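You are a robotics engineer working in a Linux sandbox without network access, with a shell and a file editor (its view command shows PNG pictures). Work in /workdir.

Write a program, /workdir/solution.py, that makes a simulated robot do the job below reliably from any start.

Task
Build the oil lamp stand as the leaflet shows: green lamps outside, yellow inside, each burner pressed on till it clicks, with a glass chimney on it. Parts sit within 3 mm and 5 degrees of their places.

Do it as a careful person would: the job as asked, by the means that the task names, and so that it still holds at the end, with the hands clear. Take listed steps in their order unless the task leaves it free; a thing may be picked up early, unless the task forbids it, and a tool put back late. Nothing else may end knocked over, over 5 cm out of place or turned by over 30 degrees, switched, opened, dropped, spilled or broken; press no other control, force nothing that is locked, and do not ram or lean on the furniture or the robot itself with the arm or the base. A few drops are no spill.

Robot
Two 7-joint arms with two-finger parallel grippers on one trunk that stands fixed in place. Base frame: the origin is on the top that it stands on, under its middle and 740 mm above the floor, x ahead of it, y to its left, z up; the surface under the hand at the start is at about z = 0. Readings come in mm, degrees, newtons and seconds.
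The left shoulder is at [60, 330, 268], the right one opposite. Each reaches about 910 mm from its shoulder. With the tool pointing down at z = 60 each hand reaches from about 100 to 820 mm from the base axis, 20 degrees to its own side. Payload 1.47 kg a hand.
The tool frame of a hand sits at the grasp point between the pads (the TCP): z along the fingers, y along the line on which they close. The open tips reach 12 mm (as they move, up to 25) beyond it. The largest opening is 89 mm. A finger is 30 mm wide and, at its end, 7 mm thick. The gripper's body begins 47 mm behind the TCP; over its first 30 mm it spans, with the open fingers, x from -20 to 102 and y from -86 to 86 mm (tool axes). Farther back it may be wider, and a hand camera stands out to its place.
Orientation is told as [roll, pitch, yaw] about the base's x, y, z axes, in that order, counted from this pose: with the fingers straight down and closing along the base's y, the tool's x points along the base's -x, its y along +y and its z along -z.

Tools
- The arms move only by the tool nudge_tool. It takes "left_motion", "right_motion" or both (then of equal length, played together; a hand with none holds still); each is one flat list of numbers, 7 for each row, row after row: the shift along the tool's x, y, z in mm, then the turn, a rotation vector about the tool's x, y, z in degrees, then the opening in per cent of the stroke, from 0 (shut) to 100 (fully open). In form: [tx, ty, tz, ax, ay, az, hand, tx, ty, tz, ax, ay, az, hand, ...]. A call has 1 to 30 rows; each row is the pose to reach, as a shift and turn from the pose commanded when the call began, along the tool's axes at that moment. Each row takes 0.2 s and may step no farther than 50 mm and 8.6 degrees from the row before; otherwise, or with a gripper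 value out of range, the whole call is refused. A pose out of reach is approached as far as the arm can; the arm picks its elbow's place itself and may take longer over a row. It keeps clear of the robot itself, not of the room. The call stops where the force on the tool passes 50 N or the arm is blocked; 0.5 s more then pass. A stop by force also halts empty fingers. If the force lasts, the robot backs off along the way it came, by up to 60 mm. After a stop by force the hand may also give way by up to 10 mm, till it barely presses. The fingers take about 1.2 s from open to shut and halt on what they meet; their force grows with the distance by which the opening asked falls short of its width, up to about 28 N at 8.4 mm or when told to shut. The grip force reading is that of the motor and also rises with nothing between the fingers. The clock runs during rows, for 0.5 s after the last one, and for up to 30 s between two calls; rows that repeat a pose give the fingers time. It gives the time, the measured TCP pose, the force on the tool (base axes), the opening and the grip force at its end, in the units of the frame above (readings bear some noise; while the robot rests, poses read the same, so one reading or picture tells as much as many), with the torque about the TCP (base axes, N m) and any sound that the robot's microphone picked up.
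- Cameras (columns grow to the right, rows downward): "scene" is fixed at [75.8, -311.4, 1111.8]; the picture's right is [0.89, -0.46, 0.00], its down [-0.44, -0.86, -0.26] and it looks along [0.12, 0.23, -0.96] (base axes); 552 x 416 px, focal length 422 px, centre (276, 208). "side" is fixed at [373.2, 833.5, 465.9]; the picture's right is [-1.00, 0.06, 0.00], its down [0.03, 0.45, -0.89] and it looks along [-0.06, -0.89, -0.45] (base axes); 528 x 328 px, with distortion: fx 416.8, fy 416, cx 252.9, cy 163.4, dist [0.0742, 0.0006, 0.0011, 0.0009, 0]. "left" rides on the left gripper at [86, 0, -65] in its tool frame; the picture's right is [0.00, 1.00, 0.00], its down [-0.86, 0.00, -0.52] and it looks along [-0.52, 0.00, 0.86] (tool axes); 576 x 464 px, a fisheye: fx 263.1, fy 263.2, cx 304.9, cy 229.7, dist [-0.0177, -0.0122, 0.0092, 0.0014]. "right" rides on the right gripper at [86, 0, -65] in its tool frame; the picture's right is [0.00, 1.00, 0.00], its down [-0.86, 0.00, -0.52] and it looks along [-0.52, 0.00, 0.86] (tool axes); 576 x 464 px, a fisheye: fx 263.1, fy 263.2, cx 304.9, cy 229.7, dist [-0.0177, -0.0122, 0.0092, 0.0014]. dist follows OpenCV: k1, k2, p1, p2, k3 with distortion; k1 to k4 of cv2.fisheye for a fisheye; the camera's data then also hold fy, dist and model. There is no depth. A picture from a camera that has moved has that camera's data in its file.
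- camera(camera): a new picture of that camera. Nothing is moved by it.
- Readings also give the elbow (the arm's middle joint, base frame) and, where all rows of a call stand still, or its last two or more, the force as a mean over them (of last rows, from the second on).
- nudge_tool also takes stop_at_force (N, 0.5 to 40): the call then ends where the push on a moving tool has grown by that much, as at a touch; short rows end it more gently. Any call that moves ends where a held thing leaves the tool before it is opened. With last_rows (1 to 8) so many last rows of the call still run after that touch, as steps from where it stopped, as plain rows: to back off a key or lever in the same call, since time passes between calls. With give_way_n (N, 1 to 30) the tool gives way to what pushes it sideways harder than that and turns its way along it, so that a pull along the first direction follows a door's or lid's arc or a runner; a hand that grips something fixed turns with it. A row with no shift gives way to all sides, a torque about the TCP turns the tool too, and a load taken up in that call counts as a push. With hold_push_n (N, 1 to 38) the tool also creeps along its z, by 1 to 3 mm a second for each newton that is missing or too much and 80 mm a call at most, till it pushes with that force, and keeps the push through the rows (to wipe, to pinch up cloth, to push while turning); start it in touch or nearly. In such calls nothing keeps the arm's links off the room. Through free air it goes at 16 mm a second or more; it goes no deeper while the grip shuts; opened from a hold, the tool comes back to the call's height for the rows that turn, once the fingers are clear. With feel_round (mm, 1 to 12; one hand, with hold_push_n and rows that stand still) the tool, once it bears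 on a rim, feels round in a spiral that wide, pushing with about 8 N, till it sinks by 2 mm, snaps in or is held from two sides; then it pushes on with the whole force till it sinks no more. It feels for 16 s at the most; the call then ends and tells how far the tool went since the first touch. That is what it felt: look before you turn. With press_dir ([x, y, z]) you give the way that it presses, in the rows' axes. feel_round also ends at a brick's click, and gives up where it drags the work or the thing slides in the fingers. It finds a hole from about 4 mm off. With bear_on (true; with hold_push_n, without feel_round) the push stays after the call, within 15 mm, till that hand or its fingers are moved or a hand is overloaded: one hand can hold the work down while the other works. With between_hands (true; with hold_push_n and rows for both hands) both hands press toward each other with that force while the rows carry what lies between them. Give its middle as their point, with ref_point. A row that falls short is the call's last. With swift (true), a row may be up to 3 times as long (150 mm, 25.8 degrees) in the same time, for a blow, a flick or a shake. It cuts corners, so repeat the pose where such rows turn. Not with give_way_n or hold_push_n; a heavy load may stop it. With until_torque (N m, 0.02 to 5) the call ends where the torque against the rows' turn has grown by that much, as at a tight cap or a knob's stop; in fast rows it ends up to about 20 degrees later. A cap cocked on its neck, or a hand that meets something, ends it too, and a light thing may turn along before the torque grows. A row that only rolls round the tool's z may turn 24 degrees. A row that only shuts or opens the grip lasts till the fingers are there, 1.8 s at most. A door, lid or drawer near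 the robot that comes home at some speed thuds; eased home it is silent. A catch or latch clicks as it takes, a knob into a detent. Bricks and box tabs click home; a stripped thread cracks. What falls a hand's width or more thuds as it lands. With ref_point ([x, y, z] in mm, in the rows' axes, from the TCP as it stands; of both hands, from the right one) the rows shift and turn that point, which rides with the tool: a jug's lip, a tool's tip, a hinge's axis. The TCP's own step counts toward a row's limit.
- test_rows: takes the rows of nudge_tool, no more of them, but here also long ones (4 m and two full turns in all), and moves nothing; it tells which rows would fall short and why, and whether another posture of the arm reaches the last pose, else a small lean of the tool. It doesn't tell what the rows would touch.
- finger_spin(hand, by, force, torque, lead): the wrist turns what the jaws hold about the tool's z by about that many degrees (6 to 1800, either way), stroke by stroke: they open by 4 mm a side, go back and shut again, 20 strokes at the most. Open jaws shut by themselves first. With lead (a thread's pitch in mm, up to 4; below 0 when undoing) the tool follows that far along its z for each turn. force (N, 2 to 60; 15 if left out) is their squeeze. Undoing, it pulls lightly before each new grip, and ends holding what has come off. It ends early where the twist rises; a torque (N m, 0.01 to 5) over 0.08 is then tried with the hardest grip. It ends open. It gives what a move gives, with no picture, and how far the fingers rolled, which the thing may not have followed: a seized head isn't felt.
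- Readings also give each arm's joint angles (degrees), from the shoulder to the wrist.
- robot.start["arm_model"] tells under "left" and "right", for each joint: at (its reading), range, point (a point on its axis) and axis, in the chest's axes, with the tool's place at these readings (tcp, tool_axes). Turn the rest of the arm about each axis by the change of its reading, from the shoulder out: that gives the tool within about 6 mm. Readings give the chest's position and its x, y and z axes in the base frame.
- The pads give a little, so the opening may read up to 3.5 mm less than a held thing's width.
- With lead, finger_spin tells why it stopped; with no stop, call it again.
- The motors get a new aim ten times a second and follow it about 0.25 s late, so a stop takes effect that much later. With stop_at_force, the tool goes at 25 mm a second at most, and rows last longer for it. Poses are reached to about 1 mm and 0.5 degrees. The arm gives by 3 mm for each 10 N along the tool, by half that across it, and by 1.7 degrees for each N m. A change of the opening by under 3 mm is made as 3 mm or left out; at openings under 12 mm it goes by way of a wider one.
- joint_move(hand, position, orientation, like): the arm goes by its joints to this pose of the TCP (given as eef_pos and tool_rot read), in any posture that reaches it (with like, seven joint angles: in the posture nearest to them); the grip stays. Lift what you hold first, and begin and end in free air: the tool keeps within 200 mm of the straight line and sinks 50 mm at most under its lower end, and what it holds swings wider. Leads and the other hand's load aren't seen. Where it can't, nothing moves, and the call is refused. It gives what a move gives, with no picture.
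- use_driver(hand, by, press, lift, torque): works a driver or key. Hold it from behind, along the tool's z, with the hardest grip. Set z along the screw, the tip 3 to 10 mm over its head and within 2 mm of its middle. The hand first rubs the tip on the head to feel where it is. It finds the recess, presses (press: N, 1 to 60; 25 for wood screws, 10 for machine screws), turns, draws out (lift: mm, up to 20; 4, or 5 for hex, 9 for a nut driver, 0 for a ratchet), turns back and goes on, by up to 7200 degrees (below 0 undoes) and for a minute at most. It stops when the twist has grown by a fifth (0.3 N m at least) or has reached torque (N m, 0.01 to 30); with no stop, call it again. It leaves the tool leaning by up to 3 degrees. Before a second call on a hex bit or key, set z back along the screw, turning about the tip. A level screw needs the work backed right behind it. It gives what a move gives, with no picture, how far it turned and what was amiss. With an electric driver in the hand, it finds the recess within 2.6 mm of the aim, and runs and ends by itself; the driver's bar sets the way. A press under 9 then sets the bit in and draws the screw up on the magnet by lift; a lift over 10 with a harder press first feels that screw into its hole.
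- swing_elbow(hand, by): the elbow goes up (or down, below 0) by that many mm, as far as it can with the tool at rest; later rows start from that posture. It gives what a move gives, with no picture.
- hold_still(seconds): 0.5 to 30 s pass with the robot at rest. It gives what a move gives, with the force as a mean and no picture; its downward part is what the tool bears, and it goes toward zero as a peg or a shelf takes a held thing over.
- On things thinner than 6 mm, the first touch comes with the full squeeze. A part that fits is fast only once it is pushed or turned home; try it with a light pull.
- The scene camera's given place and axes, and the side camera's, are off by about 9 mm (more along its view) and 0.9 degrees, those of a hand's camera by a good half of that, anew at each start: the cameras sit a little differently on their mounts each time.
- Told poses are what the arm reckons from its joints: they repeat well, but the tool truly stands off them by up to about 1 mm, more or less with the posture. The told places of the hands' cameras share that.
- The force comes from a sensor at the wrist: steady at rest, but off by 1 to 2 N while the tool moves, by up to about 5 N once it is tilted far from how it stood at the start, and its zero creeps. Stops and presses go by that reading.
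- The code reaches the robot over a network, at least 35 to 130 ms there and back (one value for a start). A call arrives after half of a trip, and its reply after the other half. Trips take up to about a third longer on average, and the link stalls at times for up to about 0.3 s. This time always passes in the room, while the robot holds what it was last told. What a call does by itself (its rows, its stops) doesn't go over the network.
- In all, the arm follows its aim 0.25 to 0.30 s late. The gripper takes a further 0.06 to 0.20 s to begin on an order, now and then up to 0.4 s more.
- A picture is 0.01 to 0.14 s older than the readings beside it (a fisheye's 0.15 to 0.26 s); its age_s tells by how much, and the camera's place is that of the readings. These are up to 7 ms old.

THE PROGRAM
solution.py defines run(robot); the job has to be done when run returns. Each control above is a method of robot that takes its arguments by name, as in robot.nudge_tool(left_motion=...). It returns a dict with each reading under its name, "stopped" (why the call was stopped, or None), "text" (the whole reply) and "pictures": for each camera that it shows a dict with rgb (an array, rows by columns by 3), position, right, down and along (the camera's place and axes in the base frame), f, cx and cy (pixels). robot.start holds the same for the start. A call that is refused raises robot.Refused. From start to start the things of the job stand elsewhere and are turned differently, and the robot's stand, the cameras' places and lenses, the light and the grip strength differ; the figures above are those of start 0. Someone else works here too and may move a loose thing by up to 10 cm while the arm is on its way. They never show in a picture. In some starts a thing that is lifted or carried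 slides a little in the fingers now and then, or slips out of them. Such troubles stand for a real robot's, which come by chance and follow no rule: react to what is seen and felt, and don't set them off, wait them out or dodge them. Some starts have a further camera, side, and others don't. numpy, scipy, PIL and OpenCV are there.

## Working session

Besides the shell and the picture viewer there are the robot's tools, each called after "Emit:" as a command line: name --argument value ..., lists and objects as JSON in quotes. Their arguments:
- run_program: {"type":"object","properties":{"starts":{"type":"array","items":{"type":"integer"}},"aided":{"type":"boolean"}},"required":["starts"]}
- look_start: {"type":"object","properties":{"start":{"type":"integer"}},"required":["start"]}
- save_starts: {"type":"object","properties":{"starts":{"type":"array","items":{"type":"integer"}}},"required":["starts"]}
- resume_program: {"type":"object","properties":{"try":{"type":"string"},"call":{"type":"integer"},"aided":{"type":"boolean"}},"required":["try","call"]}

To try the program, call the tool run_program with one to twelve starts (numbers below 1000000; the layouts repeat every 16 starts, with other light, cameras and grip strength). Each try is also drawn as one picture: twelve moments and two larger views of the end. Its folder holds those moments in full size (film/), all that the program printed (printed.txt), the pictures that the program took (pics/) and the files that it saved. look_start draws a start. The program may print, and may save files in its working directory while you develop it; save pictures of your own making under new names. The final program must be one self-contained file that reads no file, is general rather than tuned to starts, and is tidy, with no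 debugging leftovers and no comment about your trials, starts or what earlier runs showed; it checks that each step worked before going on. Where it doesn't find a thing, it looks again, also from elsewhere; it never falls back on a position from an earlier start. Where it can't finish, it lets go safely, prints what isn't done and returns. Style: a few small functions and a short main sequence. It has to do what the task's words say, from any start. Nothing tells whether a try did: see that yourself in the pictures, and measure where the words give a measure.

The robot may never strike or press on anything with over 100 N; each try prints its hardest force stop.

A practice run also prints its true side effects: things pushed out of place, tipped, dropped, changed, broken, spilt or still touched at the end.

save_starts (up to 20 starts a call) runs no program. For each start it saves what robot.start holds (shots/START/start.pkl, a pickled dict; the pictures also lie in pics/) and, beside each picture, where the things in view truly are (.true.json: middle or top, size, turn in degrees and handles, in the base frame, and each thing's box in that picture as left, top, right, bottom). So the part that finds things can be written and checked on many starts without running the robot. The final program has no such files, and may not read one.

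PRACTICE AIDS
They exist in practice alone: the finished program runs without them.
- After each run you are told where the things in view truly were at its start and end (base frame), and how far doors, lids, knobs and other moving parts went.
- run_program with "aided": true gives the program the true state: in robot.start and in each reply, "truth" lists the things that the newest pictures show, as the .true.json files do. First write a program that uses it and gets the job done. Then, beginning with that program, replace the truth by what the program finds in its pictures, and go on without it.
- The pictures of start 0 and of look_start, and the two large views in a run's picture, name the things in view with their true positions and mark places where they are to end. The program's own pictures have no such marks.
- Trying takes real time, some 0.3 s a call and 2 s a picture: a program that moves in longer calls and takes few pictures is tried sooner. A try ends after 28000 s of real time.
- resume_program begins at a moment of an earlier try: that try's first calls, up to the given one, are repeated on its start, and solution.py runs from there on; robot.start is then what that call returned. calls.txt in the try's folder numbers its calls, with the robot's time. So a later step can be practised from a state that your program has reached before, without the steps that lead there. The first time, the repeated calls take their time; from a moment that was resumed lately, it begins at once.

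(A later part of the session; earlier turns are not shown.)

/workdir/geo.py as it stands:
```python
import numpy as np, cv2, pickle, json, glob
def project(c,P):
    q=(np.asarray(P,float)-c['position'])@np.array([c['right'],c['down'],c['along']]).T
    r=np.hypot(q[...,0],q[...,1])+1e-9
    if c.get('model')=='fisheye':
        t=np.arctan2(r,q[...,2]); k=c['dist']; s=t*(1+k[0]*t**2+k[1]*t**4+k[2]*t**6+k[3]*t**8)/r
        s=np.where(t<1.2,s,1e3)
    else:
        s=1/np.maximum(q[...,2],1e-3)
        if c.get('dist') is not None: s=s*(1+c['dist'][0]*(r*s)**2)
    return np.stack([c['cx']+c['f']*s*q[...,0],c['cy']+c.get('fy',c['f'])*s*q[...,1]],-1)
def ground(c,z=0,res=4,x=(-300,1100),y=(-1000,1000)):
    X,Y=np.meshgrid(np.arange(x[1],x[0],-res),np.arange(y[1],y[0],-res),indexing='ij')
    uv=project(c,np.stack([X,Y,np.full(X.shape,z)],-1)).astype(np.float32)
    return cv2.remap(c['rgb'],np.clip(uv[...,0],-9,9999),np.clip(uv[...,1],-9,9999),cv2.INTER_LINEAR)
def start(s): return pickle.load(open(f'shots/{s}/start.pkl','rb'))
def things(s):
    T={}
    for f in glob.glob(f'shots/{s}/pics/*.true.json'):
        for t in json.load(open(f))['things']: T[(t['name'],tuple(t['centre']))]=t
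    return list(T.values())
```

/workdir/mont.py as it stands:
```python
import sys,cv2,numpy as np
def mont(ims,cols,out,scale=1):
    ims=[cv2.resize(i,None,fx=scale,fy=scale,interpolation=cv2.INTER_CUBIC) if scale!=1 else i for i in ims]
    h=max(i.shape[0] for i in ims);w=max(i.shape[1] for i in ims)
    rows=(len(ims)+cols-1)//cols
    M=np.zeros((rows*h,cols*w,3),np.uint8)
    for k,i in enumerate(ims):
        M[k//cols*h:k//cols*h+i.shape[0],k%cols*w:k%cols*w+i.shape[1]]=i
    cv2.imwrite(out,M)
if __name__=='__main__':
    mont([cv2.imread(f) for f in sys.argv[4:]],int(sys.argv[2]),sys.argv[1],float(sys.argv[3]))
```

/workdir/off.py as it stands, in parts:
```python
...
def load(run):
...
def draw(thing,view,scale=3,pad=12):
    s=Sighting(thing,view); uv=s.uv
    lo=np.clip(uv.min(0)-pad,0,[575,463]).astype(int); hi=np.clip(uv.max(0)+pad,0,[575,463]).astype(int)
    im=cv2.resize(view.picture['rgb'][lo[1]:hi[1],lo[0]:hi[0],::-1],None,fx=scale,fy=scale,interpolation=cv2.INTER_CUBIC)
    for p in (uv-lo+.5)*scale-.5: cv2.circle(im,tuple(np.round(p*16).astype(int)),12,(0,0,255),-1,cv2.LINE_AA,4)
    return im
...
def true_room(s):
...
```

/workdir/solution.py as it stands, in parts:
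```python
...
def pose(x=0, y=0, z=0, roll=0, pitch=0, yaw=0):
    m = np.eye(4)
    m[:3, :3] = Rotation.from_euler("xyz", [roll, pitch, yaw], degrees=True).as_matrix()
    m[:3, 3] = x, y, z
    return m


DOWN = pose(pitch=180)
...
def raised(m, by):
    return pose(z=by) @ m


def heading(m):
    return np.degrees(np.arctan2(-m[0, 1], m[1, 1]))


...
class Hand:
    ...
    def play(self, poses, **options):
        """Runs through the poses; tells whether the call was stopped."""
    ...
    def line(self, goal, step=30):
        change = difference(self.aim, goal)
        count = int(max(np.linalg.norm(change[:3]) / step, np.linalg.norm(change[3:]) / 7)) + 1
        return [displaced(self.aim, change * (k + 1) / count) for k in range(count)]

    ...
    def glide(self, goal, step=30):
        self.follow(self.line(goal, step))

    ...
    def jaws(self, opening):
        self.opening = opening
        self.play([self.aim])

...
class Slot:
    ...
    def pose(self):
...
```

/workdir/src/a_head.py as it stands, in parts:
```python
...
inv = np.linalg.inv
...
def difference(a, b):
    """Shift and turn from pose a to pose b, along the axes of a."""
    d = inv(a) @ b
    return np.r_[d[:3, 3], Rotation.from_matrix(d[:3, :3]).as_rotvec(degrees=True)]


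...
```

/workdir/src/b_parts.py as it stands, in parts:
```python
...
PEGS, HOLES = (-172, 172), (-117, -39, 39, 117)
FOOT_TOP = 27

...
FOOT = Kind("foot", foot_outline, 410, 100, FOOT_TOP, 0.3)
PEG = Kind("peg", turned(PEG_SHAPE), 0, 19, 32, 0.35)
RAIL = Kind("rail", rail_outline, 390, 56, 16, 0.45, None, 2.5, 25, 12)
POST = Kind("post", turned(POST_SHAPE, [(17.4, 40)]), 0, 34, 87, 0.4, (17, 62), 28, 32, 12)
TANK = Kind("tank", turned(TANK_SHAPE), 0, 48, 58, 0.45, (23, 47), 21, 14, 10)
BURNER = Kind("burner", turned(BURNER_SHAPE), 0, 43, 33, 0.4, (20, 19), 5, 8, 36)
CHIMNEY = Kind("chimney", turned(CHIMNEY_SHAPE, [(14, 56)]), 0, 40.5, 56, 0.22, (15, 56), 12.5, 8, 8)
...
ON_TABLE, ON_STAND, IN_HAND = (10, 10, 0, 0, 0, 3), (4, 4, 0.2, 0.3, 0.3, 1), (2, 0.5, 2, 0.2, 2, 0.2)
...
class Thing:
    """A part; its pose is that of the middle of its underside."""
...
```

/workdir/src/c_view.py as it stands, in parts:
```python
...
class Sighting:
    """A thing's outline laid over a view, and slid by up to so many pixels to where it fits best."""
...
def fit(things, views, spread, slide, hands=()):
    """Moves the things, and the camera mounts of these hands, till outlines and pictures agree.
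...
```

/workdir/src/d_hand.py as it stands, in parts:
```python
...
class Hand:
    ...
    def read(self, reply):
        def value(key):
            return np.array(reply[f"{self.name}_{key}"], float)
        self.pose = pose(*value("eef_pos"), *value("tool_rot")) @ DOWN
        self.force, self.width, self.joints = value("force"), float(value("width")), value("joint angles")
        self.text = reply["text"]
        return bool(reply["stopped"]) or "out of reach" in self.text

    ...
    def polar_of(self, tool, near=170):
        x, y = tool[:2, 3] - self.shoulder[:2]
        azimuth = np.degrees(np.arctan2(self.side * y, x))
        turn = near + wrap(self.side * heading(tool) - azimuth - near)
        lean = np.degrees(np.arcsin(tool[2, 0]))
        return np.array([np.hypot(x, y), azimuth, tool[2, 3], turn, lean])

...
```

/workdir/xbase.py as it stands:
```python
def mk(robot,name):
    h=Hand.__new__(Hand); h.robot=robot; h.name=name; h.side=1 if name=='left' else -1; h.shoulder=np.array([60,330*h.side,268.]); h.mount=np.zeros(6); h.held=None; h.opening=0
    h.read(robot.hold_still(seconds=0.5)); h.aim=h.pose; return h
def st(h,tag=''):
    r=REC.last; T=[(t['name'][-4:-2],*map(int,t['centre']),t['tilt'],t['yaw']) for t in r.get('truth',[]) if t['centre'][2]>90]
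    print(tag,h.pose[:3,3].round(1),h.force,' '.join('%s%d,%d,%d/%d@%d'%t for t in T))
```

```bash
cd /workdir && d=$(ls -d runs/* | tail -1); echo $d; grep -v '^ *$' $d/printed.txt | grep -v 'as much as was asked' | cut -c1-200; grep heard $d/printed.txt | cut -c1-80
```

```text
runs/013_start8
rim0 [347.9 129.3 178.8] [-0.2  0.2  0.4] ra355,7,98/0@94 ta363,-110,121/0@-107 ta353,46,121/0@26 ta358,-32,121/0@-166 ta347,124,121/0@76 rn348,129,166/1@-153
rim5 [347.2 116.6 178.5] [-0.2  0.4 -0.1] ra355,7,98/0@94 ta363,-110,121/0@-107 ta353,46,121/0@26 ta358,-32,121/0@-166 ta348,123,121/0@76 rn347,117,166/1@-153
rim10 [342.3 121.3 178.4] [0.5 0.2 0.3] ra355,7,98/0@94 ta362,-110,121/0@-107 ta352,46,121/0@26 ta357,-32,121/0@-166 ta348,124,121/0@82 rn342,121,167/0@-153
rim15 [343.5 118.5 178.2] [0.1 0.2 0.5] ra355,7,98/0@94 ta362,-110,121/0@-107 ta353,46,121/0@26 ta358,-32,121/0@-167 ta348,123,121/0@83 rn344,119,166/1@-152
above [347.  123.2 176.3] [ 0.4 -0.3  0.2] ra355,7,98/0@94 ta363,-110,121/0@-107 ta353,46,121/0@26 ta358,-32,121/0@-167 ta349,123,121/0@84 rn347,123,165/1@-152
released [347.1 123.2 176.3] [0.1 0.1 0.1] ra355,7,98/0@94 ta363,-110,121/0@-107 ta353,46,121/0@26 ta358,-32,121/0@-167 ta347,124,121/0@83 rn347,124,161/0@-153
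33.2
tips0 [348.4 123.  188.3] [-0.1  0.3  1.9] ra355,7,98/0@94 ta363,-110,121/0@-107 ta353,46,121/0@26 ta358,-32,121/0@-167 ta347,123,121/0@83 rn348,123,161/0@-153
tips5 [346.6 124.3 188.2] [ 0.2 -0.2  1. ] ra355,7,98/0@94 ta363,-110,121/0@-107 ta353,46,121/0@26 ta358,-32,121/0@-167 ta348,123,121/0@83 rn348,123,161/0@-154
tips10 [348.2 123.8 188.3] [0.  0.6 1.5] ra356,7,98/0@94 ta363,-110,121/0@-107 ta353,46,121/0@26 ta358,-32,121/0@-167 ta348,123,121/0@83 rn349,122,161/0@-153
tips15 [348.2 123.2 188.1] [0.  1.2 1.1] ra356,7,98/0@94 ta363,-110,121/0@-107 ta354,46,121/0@26 ta358,-32,121/0@-167 ta349,123,121/0@82 rn350,122,161/0@-153
   [107] nudge_tool ['heard: snap, thud, thud, thud, thud', 'stopped in row 7 (left hand): the force on the tool passed its limit at 113 N (the readings are from after the stop); the commanded pose is
push [352.1 119.8 187.5] [0.5 1.  2.5] ra358,5,98/0@93 ta351,122,121/0@82 rn351,122,160/0@-153
   [107] nudge_tool ['heard: snap, thud, thud, thud, thud', 'stopped in row 7 (l
```

```bash
cd /workdir && cat > ex8.py <<'E'
def run(robot):
    h=mk(robot,'left'); g0=h.aim; rng=np.random.default_rng(2)
    up=pose(347.3,123.5,185,0,0,heading(g0))@DOWN
    def bad(): return 'thud' in h.text or 'snap' in h.text
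    h.glide(up); h.glide(raised(up,-9),3); h.jaws(55); st(h,'released')
    h.glide(raised(up,40)); h.jaws(14); print(h.width)
    for x,y in ((352.7,45.6),(357.8,-32.4)):
        top=pose(x,y,150+24.5+4,0,0,93)@DOWN
        h.glide(raised(top,45))
        for k in range(10):
            h.glide(pose(*rng.uniform(-1,1,2))@top)
            h.play(h.line(raised(h.aim,-17),2)+[raised(h.aim,-17)]*3)
            if k%3==0 or bad(): st(h,'press%d'%k)
            if bad(): return
        h.glide(raised(top,45))
E
cat src/*.py xbase.py ex8.py dbg_log.py > solution.py
```

```text
(no output)
```

Emit:
resume_program --try "008_start8" --call 279 --aided true

```text
start 8: the program ran to its end; ended at 426 s after 13 calls; force stops 1, the hardest at 51 N; side effects: pelita tank2 on the floor; pelita tank1 is still touched; picture: runs/014_start8/film.png
truly, at the start (base frame, mm): stand foot middle [354.0, 9.0, 30.0], turned -86.0 degrees; bamboo post middle [477.0, 221.0, 44.0], turned 175.0 degrees; bamboo post middle [502.0, -52.0, 44.0], turned 72.0 degrees; bamboo rail middle [201.0, 13.0, 8.0], turned 90.0 degrees; lamp tank middle [282.0, -268.0, 29.0], turned 174.0 degrees; lamp chimney middle [361.0, -271.0, 28.0], turned 149.0 degrees; lamp tank middle [346.0, 511.0, 29.0], turned 86.0 degrees; lamp chimney middle [567.0, 268.0, 28.0], turned 127.0 degrees; lamp tank middle [500.0, -153.0, 29.0], turned 164.0 degrees; lamp chimney middle [155.0, 263.0, 28.0], turned 83.0 degrees; lamp tank middle [257.0, 297.0, 29.0], turned 61.0 degrees; lamp chimney middle [505.0, -225.0, 28.0], turned 63.0 degrees; wick burner middle [431.0, 368.0, 17.0], turned 63.0 degrees; wick burner middle [313.0, -377.0, 17.0], turned 150.0 degrees; wick burner middle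 [251.0, 416.0, 17.0], turned -96.0 degrees; wick burner middle [537.0, -374.0, 17.0], turned -101.0 degrees
truly, at the end (base frame, mm): stand foot middle [356.0, 6.0, 30.0], turned -87.0 degrees; bamboo post middle [345.0, 178.0, 72.0], turned 167.0 degrees; bamboo post middle [366.0, -166.0, 72.0], turned 67.0 degrees; bamboo rail middle [354.0, 5.0, 98.0], turned 93.0 degrees; lamp tank middle [239.0, -179.0, 73.0], turned -145.0 degrees; lamp chimney middle [361.0, -271.0, 28.0], turned 149.0 degrees; lamp tank middle [351.0, 44.0, 121.0], turned 32.0 degrees; lamp chimney middle [567.0, 268.0, 28.0], turned 127.0 degrees; lamp tank middle [307.0, -39.0, 132.0], turned 26.0 degrees; lamp chimney middle [155.0, 263.0, 28.0], turned 83.0 degrees; lamp tank middle [347.0, 121.0, 121.0], turned 91.0 degrees; lamp chimney middle [505.0, -225.0, 28.0], turned 63.0 degrees; wick burner middle [431.0, 368.0, 17.0], turned 63.0 degrees; wick burner middle [313.0, -377.0, 17.0], turned 150.0 degrees; wick burner middle [346.0, 121.0, 161.0], turned -144.0 degrees; wick burner middle [537.0, -374.0, 17.0], turned -101.0 degrees
released [347.8 123.2 175.9] [ 0.3  0.1 -0.1] ra355,7,98/0@94 ta363,-110,121/0@-107 ta353,46,121/0@26 ta358,-32,121/0@-166 ta347,124,121/0@76 rn348,124,161/0@-150
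13.6
press0 [354.1  44.7 174.9] [-5.5  7.6 24.6] ra355,7,98/1@94 ta364,-110,121/1@-107 ta354,45,121/1@26 ta359,-32,121/1@-166 ta348,123,121/1@76 rn349,123,161/1@-150
   [13] nudge_tool ['heard: thud', 'stopped in row 12 (left hand): the force on the tool passed its limit at 51 N (the readings are from after the stop); the commanded pose is now the measured one']
press2 [355.5  44.5 175.2] [0.1 1.2 3.4] ra355,5,98/0@93 ta353,44,121/0@32 ta333,-37,138/75@143 ta348,122,121/1@92 rn347,121,162/3@-146
```

```bash
cd /workdir && d=$(ls -d runs/* | tail -1); echo $d; grep -v '^ *$' $d/printed.txt | grep -v 'as much as was asked' | cut -c1-200
```

```text
runs/014_start8
released [347.8 123.2 175.9] [ 0.3  0.1 -0.1] ra355,7,98/0@94 ta363,-110,121/0@-107 ta353,46,121/0@26 ta358,-32,121/0@-166 ta347,124,121/0@76 rn348,124,161/0@-150
13.6
press0 [354.1  44.7 174.9] [-5.5  7.6 24.6] ra355,7,98/1@94 ta364,-110,121/1@-107 ta354,45,121/1@26 ta359,-32,121/1@-166 ta348,123,121/1@76 rn349,123,161/1@-150
   [13] nudge_tool ['heard: thud', 'stopped in row 12 (left hand): the force on the tool passed its limit at 51 N (the readings are from after the stop); the commanded pose is now the measured one']
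press2 [355.5  44.5 175.2] [0.1 1.2 3.4] ra355,5,98/0@93 ta353,44,121/0@32 ta333,-37,138/75@143 ta348,122,121/1@92 rn347,121,162/3@-146
```

```bash
cd /workdir && cat > ex8.py <<'E'
def run(robot):
    h=mk(robot,'left'); g0=h.aim; rng=np.random.default_rng(2)
    up=pose(347.3,123.5,185,0,0,heading(g0))@DOWN
    def bad(): return 'thud' in h.text or 'snap' in h.text
    h.glide(up); c=raised(up,-10); h.glide(c,3)
    for r in (1.5,2.5,3.5):
        for a in range(0,360,45):
            h.play([pose(r*np.cos(np.radians(a)),r*np.sin(np.radians(a)))@c]*3)
            T={t['name'][-4:]+str(int(t['centre'][1]>0)):t for t in REC.last['truth']}
            print(r,a,h.force,[(k,T[k]['centre'][:2],T[k]['yaw'],T[k]['tilt']) for k in ('foot1','post0','post1','rail1') if k in T])
            if bad(): return
E
cat src/*.py xbase.py ex8.py dbg_log.py > solution.py
```

```text
(no output)
```

Emit:
resume_program --try "008_start8" --call 279 --aided true

```text
start 8: the program ran to its end; ended at 409 s after 4 calls; force stops 0; side effects: pelita burner2 is still touched; picture: runs/015_start8/film.png
truly, at the start (base frame, mm): stand foot middle [354.0, 9.0, 30.0], turned -86.0 degrees; bamboo post middle [477.0, 221.0, 44.0], turned 175.0 degrees; bamboo post middle [502.0, -52.0, 44.0], turned 72.0 degrees; bamboo rail middle [201.0, 13.0, 8.0], turned 90.0 degrees; lamp tank middle [282.0, -268.0, 29.0], turned 174.0 degrees; lamp chimney middle [361.0, -271.0, 28.0], turned 149.0 degrees; lamp tank middle [346.0, 511.0, 29.0], turned 86.0 degrees; lamp chimney middle [567.0, 268.0, 28.0], turned 127.0 degrees; lamp tank middle [500.0, -153.0, 29.0], turned 164.0 degrees; lamp chimney middle [155.0, 263.0, 28.0], turned 83.0 degrees; lamp tank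 middle [257.0, 297.0, 29.0], turned 61.0 degrees; lamp chimney middle [505.0, -225.0, 28.0], turned 63.0 degrees; wick burner middle [431.0, 368.0, 17.0], turned 63.0 degrees; wick burner middle [313.0, -377.0, 17.0], turned 150.0 degrees; wick burner middle [251.0, 416.0, 17.0], turned -96.0 degrees; wick burner middle [537.0, -374.0, 17.0], turned -101.0 degrees
truly, at the end (base frame, mm): stand foot middle [355.0, 9.0, 30.0], turned -86.0 degrees; bamboo post middle [344.0, 179.0, 72.0], turned 173.0 degrees; bamboo post middle [366.0, -164.0, 72.0], turned 63.0 degrees; bamboo rail middle [355.0, 7.0, 98.0], turned 94.0 degrees; lamp tank middle [212.0, -35.0, 24.0], turned -103.0 degrees; lamp chimney middle [361.0, -271.0, 28.0], turned 149.0 degrees; lamp tank middle [127.0, -54.0, 24.0], turned 40.0 degrees; lamp chimney middle [567.0, 268.0, 28.0], turned 127.0 degrees; lamp tank middle [552.0, 110.0, 24.0], turned 69.0 degrees; lamp chimney middle [155.0, 263.0, 28.0], turned 83.0 degrees; lamp tank middle [348.0, 124.0, 121.0], turned 79.0 degrees; lamp chimney middle [505.0, -225.0, 28.0], turned 63.0 degrees; wick burner middle [431.0, 368.0, 17.0], turned 63.0 degrees; wick burner middle [313.0, -377.0, 17.0], turned 150.0 degrees; wick burner middle [349.0, 124.0, 163.0], turned -153.0 degrees; wick burner middle [537.0, -374.0, 17.0], turned -101.0 degrees
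   [3] nudge_tool ['heard: thud']
   [4] nudge_tool ['heard: thud']
1.5 0 [-0.5  0.2 -0.3] [('foot1', [355.0, 9.0], -86.0, 0), ('post0', [366.0, -164.0], 63.0, 0), ('post1', [344.0, 179.0], 173.0, 0), ('rail1', [355.0, 7.0], 94.0, 0)]
```

```bash
cd /workdir && d=$(ls -d runs/* | tail -1); echo $d; grep -v '^ *$' $d/printed.txt | sed "s/\.0//g; s/'//g" | cut -c1-200
```

```text
runs/015_start8
   [3] nudge_tool [heard: thud]
   [4] nudge_tool [heard: thud]
1.5 0 [-0.5  0.2 -0.3] [(foot1, [355, 9], -86, 0), (post0, [366, -164], 63, 0), (post1, [344, 179], 173, 0), (rail1, [355, 7], 94, 0)]
```

```bash
cd /workdir && sed -i 's/^FOOT_TOP = 27/FOOT_TOP = 28/; s/PEG_SHAPE = .*/PEG_SHAPE = [(9.5, 0), (9.5, 26), (7.5, 31)]/; s/turned(PEG_SHAPE), 0, 19, 32/turned(PEG_SHAPE), 0, 19, 31/; s/(17, 62), 28, 32, 12/(17, 62), 28, 31, 12/' src/b_parts.py && cat > t9.py <<'E'
from off import *
L,H,V=load('008'); S=[v for v in V if v.i<79]
def rail0(): return Thing(RAIL,pose(201,13,yaw=90))
r=rail0()
for sl in (12,4): fit([r],S,ON_TABLE,sl,H)
print('joint',r.pose[:3,3].round(2),[h.mount.round(2) for h in H]); M0=[h.mount.copy() for h in H]
for h in H:
    Sh=[v for v in S if v.hand is h]; r=rail0()
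    for sl in (4,1): fit([r],Sh,ON_TABLE,sl,[h])
    print('own',h.name,r.pose[:3,3].round(2),h.mount.round(2))
    for v in Sh:
        t=Thing(RAIL,r.pose); s=Sighting(t,v)
        if s.share>.3: fit([t],[v],(10,10,10,0,0,3),2); print('   ',h.polar_of(v.tool).round(),round(s.share,2),(t.pose-r.pose)[:3,3].round(2),round(heading(t.pose)-heading(r.pose),2))
    room=true_room(8); things=room.loose+room.built[:1]; things=[t for t in things if t.kind is not CHIMNEY]
    for sl in (4,1): fit(things,Sh,ON_TABLE,sl,[h])
    print('all',h.name,h.mount.round(2))
E
python3 t9.py
```

```text
joint [201.65  12.46  -0.  ] [array([ 6.2 ,  1.63, -5.29, -0.38,  0.51,  0.03]), array([-2.18, -3.17, -4.65, -0.24, -0.15, -0.38])]
own left [201.3   12.03  -0.  ] [ 6.56  1.49 -5.91 -0.42  0.47 -0.02]
    [519. -15. 290.  90.   0.] 0.37 [-0.17  0.13  0.42] -0.18
    [520. -45. 290.  90.  -0.] 0.82 [-0.43  0.23 -0.91] -0.01
    [330. -60. 290.  90.  -0.] 1.0 [ 0.04 -0.01  0.  ] 0.07
    [341. -65. 290. 250.  -0.] 1.0 [-0.06  0.01  0.1 ] -0.02
    [340. -35. 290. 250.  -0.] 0.88 [-0.09 -0.01 -0.25] -0.08
    [341.  -0. 290. 250.  -0.] 0.9 [-0.01  0.12  0.17] -0.13
all left [ 6.35  1.41 -6.25 -0.42  0.48  0.02]
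own right [202.13  13.02  -0.  ] [-1.82 -3.39 -4.4  -0.27 -0.22 -0.27]
    [520. -15. 290.  90.  -0.] 0.31 [ 0.02 -0.46 -1.22] -0.32
    [520. -45. 291.  90.  -0.] 0.77 [0.52 0.2  0.8 ] -0.11
    [329. -60. 290.  90.  -0.] 1.0 [-0.14  0.05  0.22] 0.0
    [339. -65. 291. 250.   0.] 1.0 [ 0.12 -0.05  0.7 ] 0.04
    [340. -35. 290. 250.   0.] 0.8 [ 0.64 -0.31  0.98] -0.08
    [340.  -0. 290. 250.   0.] 0.96 [-0.16  0.47 -0.6 ] -0.04
all right [-1.65 -3.24 -4.25 -0.24 -0.24 -0.31]
```

```bash
cd /workdir && cat > t10.py <<'E'
from off import *
L,H,V=load('008'); S=[v for v in V if v.i<79]; at={v.i:v for v in V}
for h in H:
    Sh=[v for v in S if v.hand is h]; r=Thing(RAIL,pose(201,13,yaw=90))
    for sl in (12,4,1): fit([r],Sh,ON_TABLE,sl,[h])
L,_,V2=load('008'); 
for v in V2: v.hand=[h for h in H if h.name==v.hand.name][0]
ims=[]
for kind,xy,a,g,b in ((POST,(477,221),85,89,95),(POST,(502,-52),112,116,122),(TANK,(257,297),165,169,175),(TANK,(346,511),190,194,201),(TANK,(500,-153),218,222,228),(TANK,(282,-268),241,245,251),(BURNER,(251,416),267,271,277),(BURNER,(431,368),291,295,301)):
    va,vb=at[a],at[b]; h=va.hand; t=Thing(kind,pose(*xy,yaw=heading(va.tool))); fit([t],[va],ON_TABLE,6)
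    t3=Thing(kind,t.pose); fit([t3],[va],(10,10,10,0,0,0),1)
    h.read(L[g][2]); grip=inv(h.pose)@t.pose; out=[]
    for sp in ((2,2,0,0,0,0),(2,2,2,0,0,0),(2,2,2,0,2,0)):
        u=Thing(kind,vb.tool@grip); fit([u],[vb],sp,4); out.append(difference(vb.tool@grip,u.pose)[[0,1,2,4]].round(1))
    print(kind.name,h.name,'pregrasp z',(t3.pose-t.pose)[2,3].round(1),*out)
    if b in(95,175,228,277): u=Thing(kind,vb.tool@grip); fit([u],[vb],(2,2,0,0,0,0),4); ims.append(draw(u,vb,3,8))
mont(ims,4,'v/a.png')
E
python3 t10.py
```

```text
post left pregrasp z -0.7 [1.7 0.3 0.  0. ] [1.5 0.2 0.2 0. ] [1.5 0.2 0.1 0.2]
post right pregrasp z -0.1 [ 0. -0.  0.  0.] [ 0. -0.  0.  0.] [ 0. -0.  0.  0.]
tank left pregrasp z -1.4 [ 1.   0.6  0.  -0. ] [ 1.2  0.6 -0.3 -0. ] [ 1.1  0.6  0.3 -0.5]
tank left pregrasp z 2.0 [1.8 1.1 0.  0. ] [1.3 1.1 0.4 0. ] [ 1.2  1.   1.  -0.7]
tank right pregrasp z 2.2 [ 0.8  0.2  0.  -0. ] [ 0.   0.3  0.6 -0. ] [ 0.2  0.3  0.7 -0.3]
tank right pregrasp z 1.9 [ 0.6  0.   0.  -0. ] [ 0.4  0.1  0.1 -0. ] [ 0.8  0.1  0.2 -0.4]
burner left pregrasp z -0.9 [ 0.1  0.4  0.  -0. ] [-0.2  0.4  0.3 -0. ] [-0.2  0.4  0.2  0.3]
burner left pregrasp z -1.2 [ 0.5  0.5  0.  -0. ] [ 0.1  0.5  0.5 -0. ] [ 0.2  0.5  0.5 -0.2]
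```

View /workdir/v/a.png

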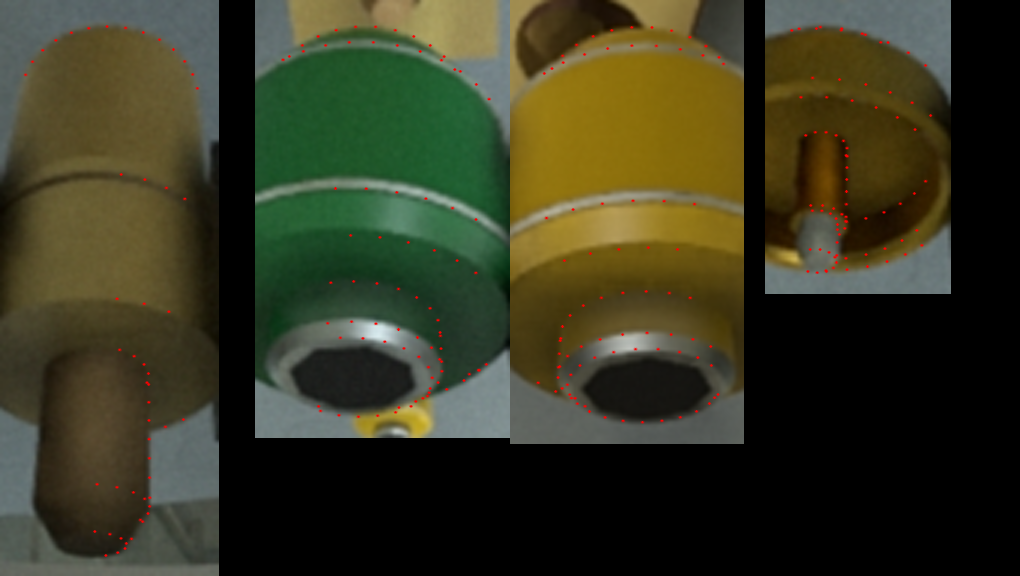

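```bash
cd /workdir && cat > ex8.py <<'E'
def run(robot):
    h=mk(robot,'left'); g0=h.aim
    up=pose(347.3,123.5,185,0,0,heading(g0))@DOWN
    def bad(): return 'thud' in h.text
    h.glide(up); h.glide(raised(up,-9),3); h.jaws(55); st(h,'released')
    h.glide(raised(up,15)); h.jaws(33); h.glide(raised(up,6))
    for f in (8,16,24,32,37):
        h.play([h.aim]*6,hold_push_n=f,give_way_n=1); st(h,f); print(h.pose[2,:3].round(3))
        if bad(): return
    h.glide(raised(h.aim,15)); h.jaws(14)
    top=pose(352.7,45.6,150+24.5+3,0,0,93)@DOWN
    h.glide(raised(h.aim,30)); h.glide(raised(top,45))
    for k in range(6):
        h.glide(top); h.play([h.aim]*10,hold_push_n=30,give_way_n=1); st(h,'t2')
        if bad(): return
E
cat src/*.py xbase.py ex8.py dbg_log.py > solution.py
```

```text
(no output)
```

Emit:
resume_program --try "008_start8" --call 279 --aided true

```text
start 8: the program ran to its end; ended at 425 s after 13 calls; force stops 0; side effects: pelita burner2 is still touched; picture: runs/016_start8/film.png
truly, at the start (base frame, mm): stand foot middle [354.0, 9.0, 30.0], turned -86.0 degrees; bamboo post middle [477.0, 221.0, 44.0], turned 175.0 degrees; bamboo post middle [502.0, -52.0, 44.0], turned 72.0 degrees; bamboo rail middle [201.0, 13.0, 8.0], turned 90.0 degrees; lamp tank middle [282.0, -268.0, 29.0], turned 174.0 degrees; lamp chimney middle [361.0, -271.0, 28.0], turned 149.0 degrees; lamp tank middle [346.0, 511.0, 29.0], turned 86.0 degrees; lamp chimney middle [567.0, 268.0, 28.0], turned 127.0 degrees; lamp tank middle [500.0, -153.0, 29.0], turned 164.0 degrees; lamp chimney middle [155.0, 263.0, 28.0], turned 83.0 degrees; lamp tank middle [257.0, 297.0, 29.0], turned 61.0 degrees; lamp chimney middle [505.0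, -225.0, 28.0], turned 63.0 degrees; wick burner middle [431.0, 368.0, 17.0], turned 63.0 degrees; wick burner middle [313.0, -377.0, 17.0], turned 150.0 degrees; wick burner middle [251.0, 416.0, 17.0], turned -96.0 degrees; wick burner middle [537.0, -374.0, 17.0], turned -101.0 degrees
truly, at the end (base frame, mm): stand foot middle [354.0, 9.0, 30.0], turned -86.0 degrees; bamboo post middle [344.0, 180.0, 72.0], turned 174.0 degrees; bamboo post middle [365.0, -164.0, 72.0], turned 72.0 degrees; bamboo rail middle [354.0, 8.0, 98.0], turned 94.0 degrees; lamp tank middle [362.0, -109.0, 121.0], turned -107.0 degrees; lamp chimney middle [361.0, -271.0, 28.0], turned 149.0 degrees; lamp tank middle [352.0, 46.0, 121.0], turned 26.0 degrees; lamp chimney middle [567.0, 268.0, 28.0], turned 127.0 degrees; lamp tank middle [358.0, -31.0, 121.0], turned -166.0 degrees; lamp chimney middle [155.0, 263.0, 28.0], turned 83.0 degrees; lamp tank middle [347.0, 125.0, 122.0], turned 76.0 degrees; lamp chimney middle [505.0, -225.0, 28.0], turned 63.0 degrees; wick burner middle [431.0, 368.0, 17.0], turned 63.0 degrees; wick burner middle [313.0, -377.0, 17.0], turned 150.0 degrees; wick burner middle [348.0, 124.0, 160.0], turned -150.0 degrees; wick burner middle [537.0, -374.0, 17.0], turned -101.0 degrees
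7,124,159/0@-150
[-0.     0.017 -1.   ]
   [13] nudge_tool ['stopped in row 2 (left hand): the held thing left the tool; the commanded pose is now the measured one']
Traceback (most recent call last):
  File "solution.py", line 966, in run
    try: _run(r)
         ~~~~^^^
  File "solution.py", line 928, in run
    h.glide(raised(h.aim,15)); h.jaws(14)
    ~~~~~~~^^^^^^^^^^^^^^^^^^
  File "solution.py", line 405, in glide
    self.follow(self.line(goal, step))
    ~~~~~~~~~~~^^^^^^^^^^^^^^^^^^^^^^^
  File "solution.py", line 402, in follow
    raise Trouble(f"the {self.name} hand was held up on its way")
<run_path>.Trouble: the left hand was held up on its way
```

```bash
cd /workdir && d=$(ls -d runs/* | tail -1); echo $d; grep -v '^ *$' $d/printed.txt | cut -c1-200
```

```text
runs/016_start8
released [347.8 123.2 175.9] [ 0.3  0.1 -0.1] ra355,7,98/0@94 ta363,-110,121/0@-107 ta353,46,121/0@26 ta358,-32,121/0@-166 ta347,124,121/0@76 rn348,124,161/0@-150
8 [347.1 122.8 188. ] [-0.8  0.4  7.1] ra355,7,98/0@94 ta363,-110,121/0@-107 ta353,46,121/0@26 ta358,-32,121/0@-166 ta348,123,121/0@76 rn348,123,161/0@-150
[ 0.002 -0.002 -1.   ]
16 [347.6 122.5 187.5] [-0.4  0.7 14.6] ra355,7,98/0@94 ta363,-110,121/0@-107 ta353,46,121/0@26 ta358,-32,121/0@-166 ta348,123,121/0@76 rn348,123,161/0@-151
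[ 0.005 -0.002 -1.   ]
   [10] nudge_tool ['heard: snap']
24 [346.9 122.7 185.9] [-1.9 -1.  22.8] ra355,7,98/0@94 ta363,-110,121/0@-107 ta353,46,121/0@26 ta358,-32,121/0@-166 ta348,123,121/0@76 rn348,123,160/0@-151
[-0.     0.007 -1.   ]
32 [347.2 122.8 186.1] [ 1.4 -2.  30.1] ra355,7,98/0@94 ta363,-110,121/0@-107 ta353,46,121/0@26 ta358,-32,121/0@-166 ta348,123,121/0@76 rn348,124,160/0@-150
[ 0.005  0.01  -1.   ]
37 [347.4 122.5 186.3] [ 1.6  1.3 36.7] ra355,7,98/0@94 ta363,-110,121/0@-107 ta353,46,121/0@26 ta358,-32,121/0@-166 ta348,124,121/0@76 rn347,124,159/0@-150
[-0.     0.017 -1.   ]
   [13] nudge_tool ['stopped in row 2 (left hand): the held thing left the tool; the commanded pose is now the measured one']
Traceback (most recent call last):
  File "solution.py", line 966, in run
    try: _run(r)
         ~~~~^^^
  File "solution.py", line 928, in run
    h.glide(raised(h.aim,15)); h.jaws(14)
    ~~~~~~~^^^^^^^^^^^^^^^^^^
  File "solution.py", line 405, in glide
    self.follow(self.line(goal, step))
    ~~~~~~~~~~~^^^^^^^^^^^^^^^^^^^^^^^
  File "solution.py", line 402, in follow
    raise Trouble(f"the {self.name} hand was held up on its way")
<run_path>.Trouble: the left hand was held up on its way
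```

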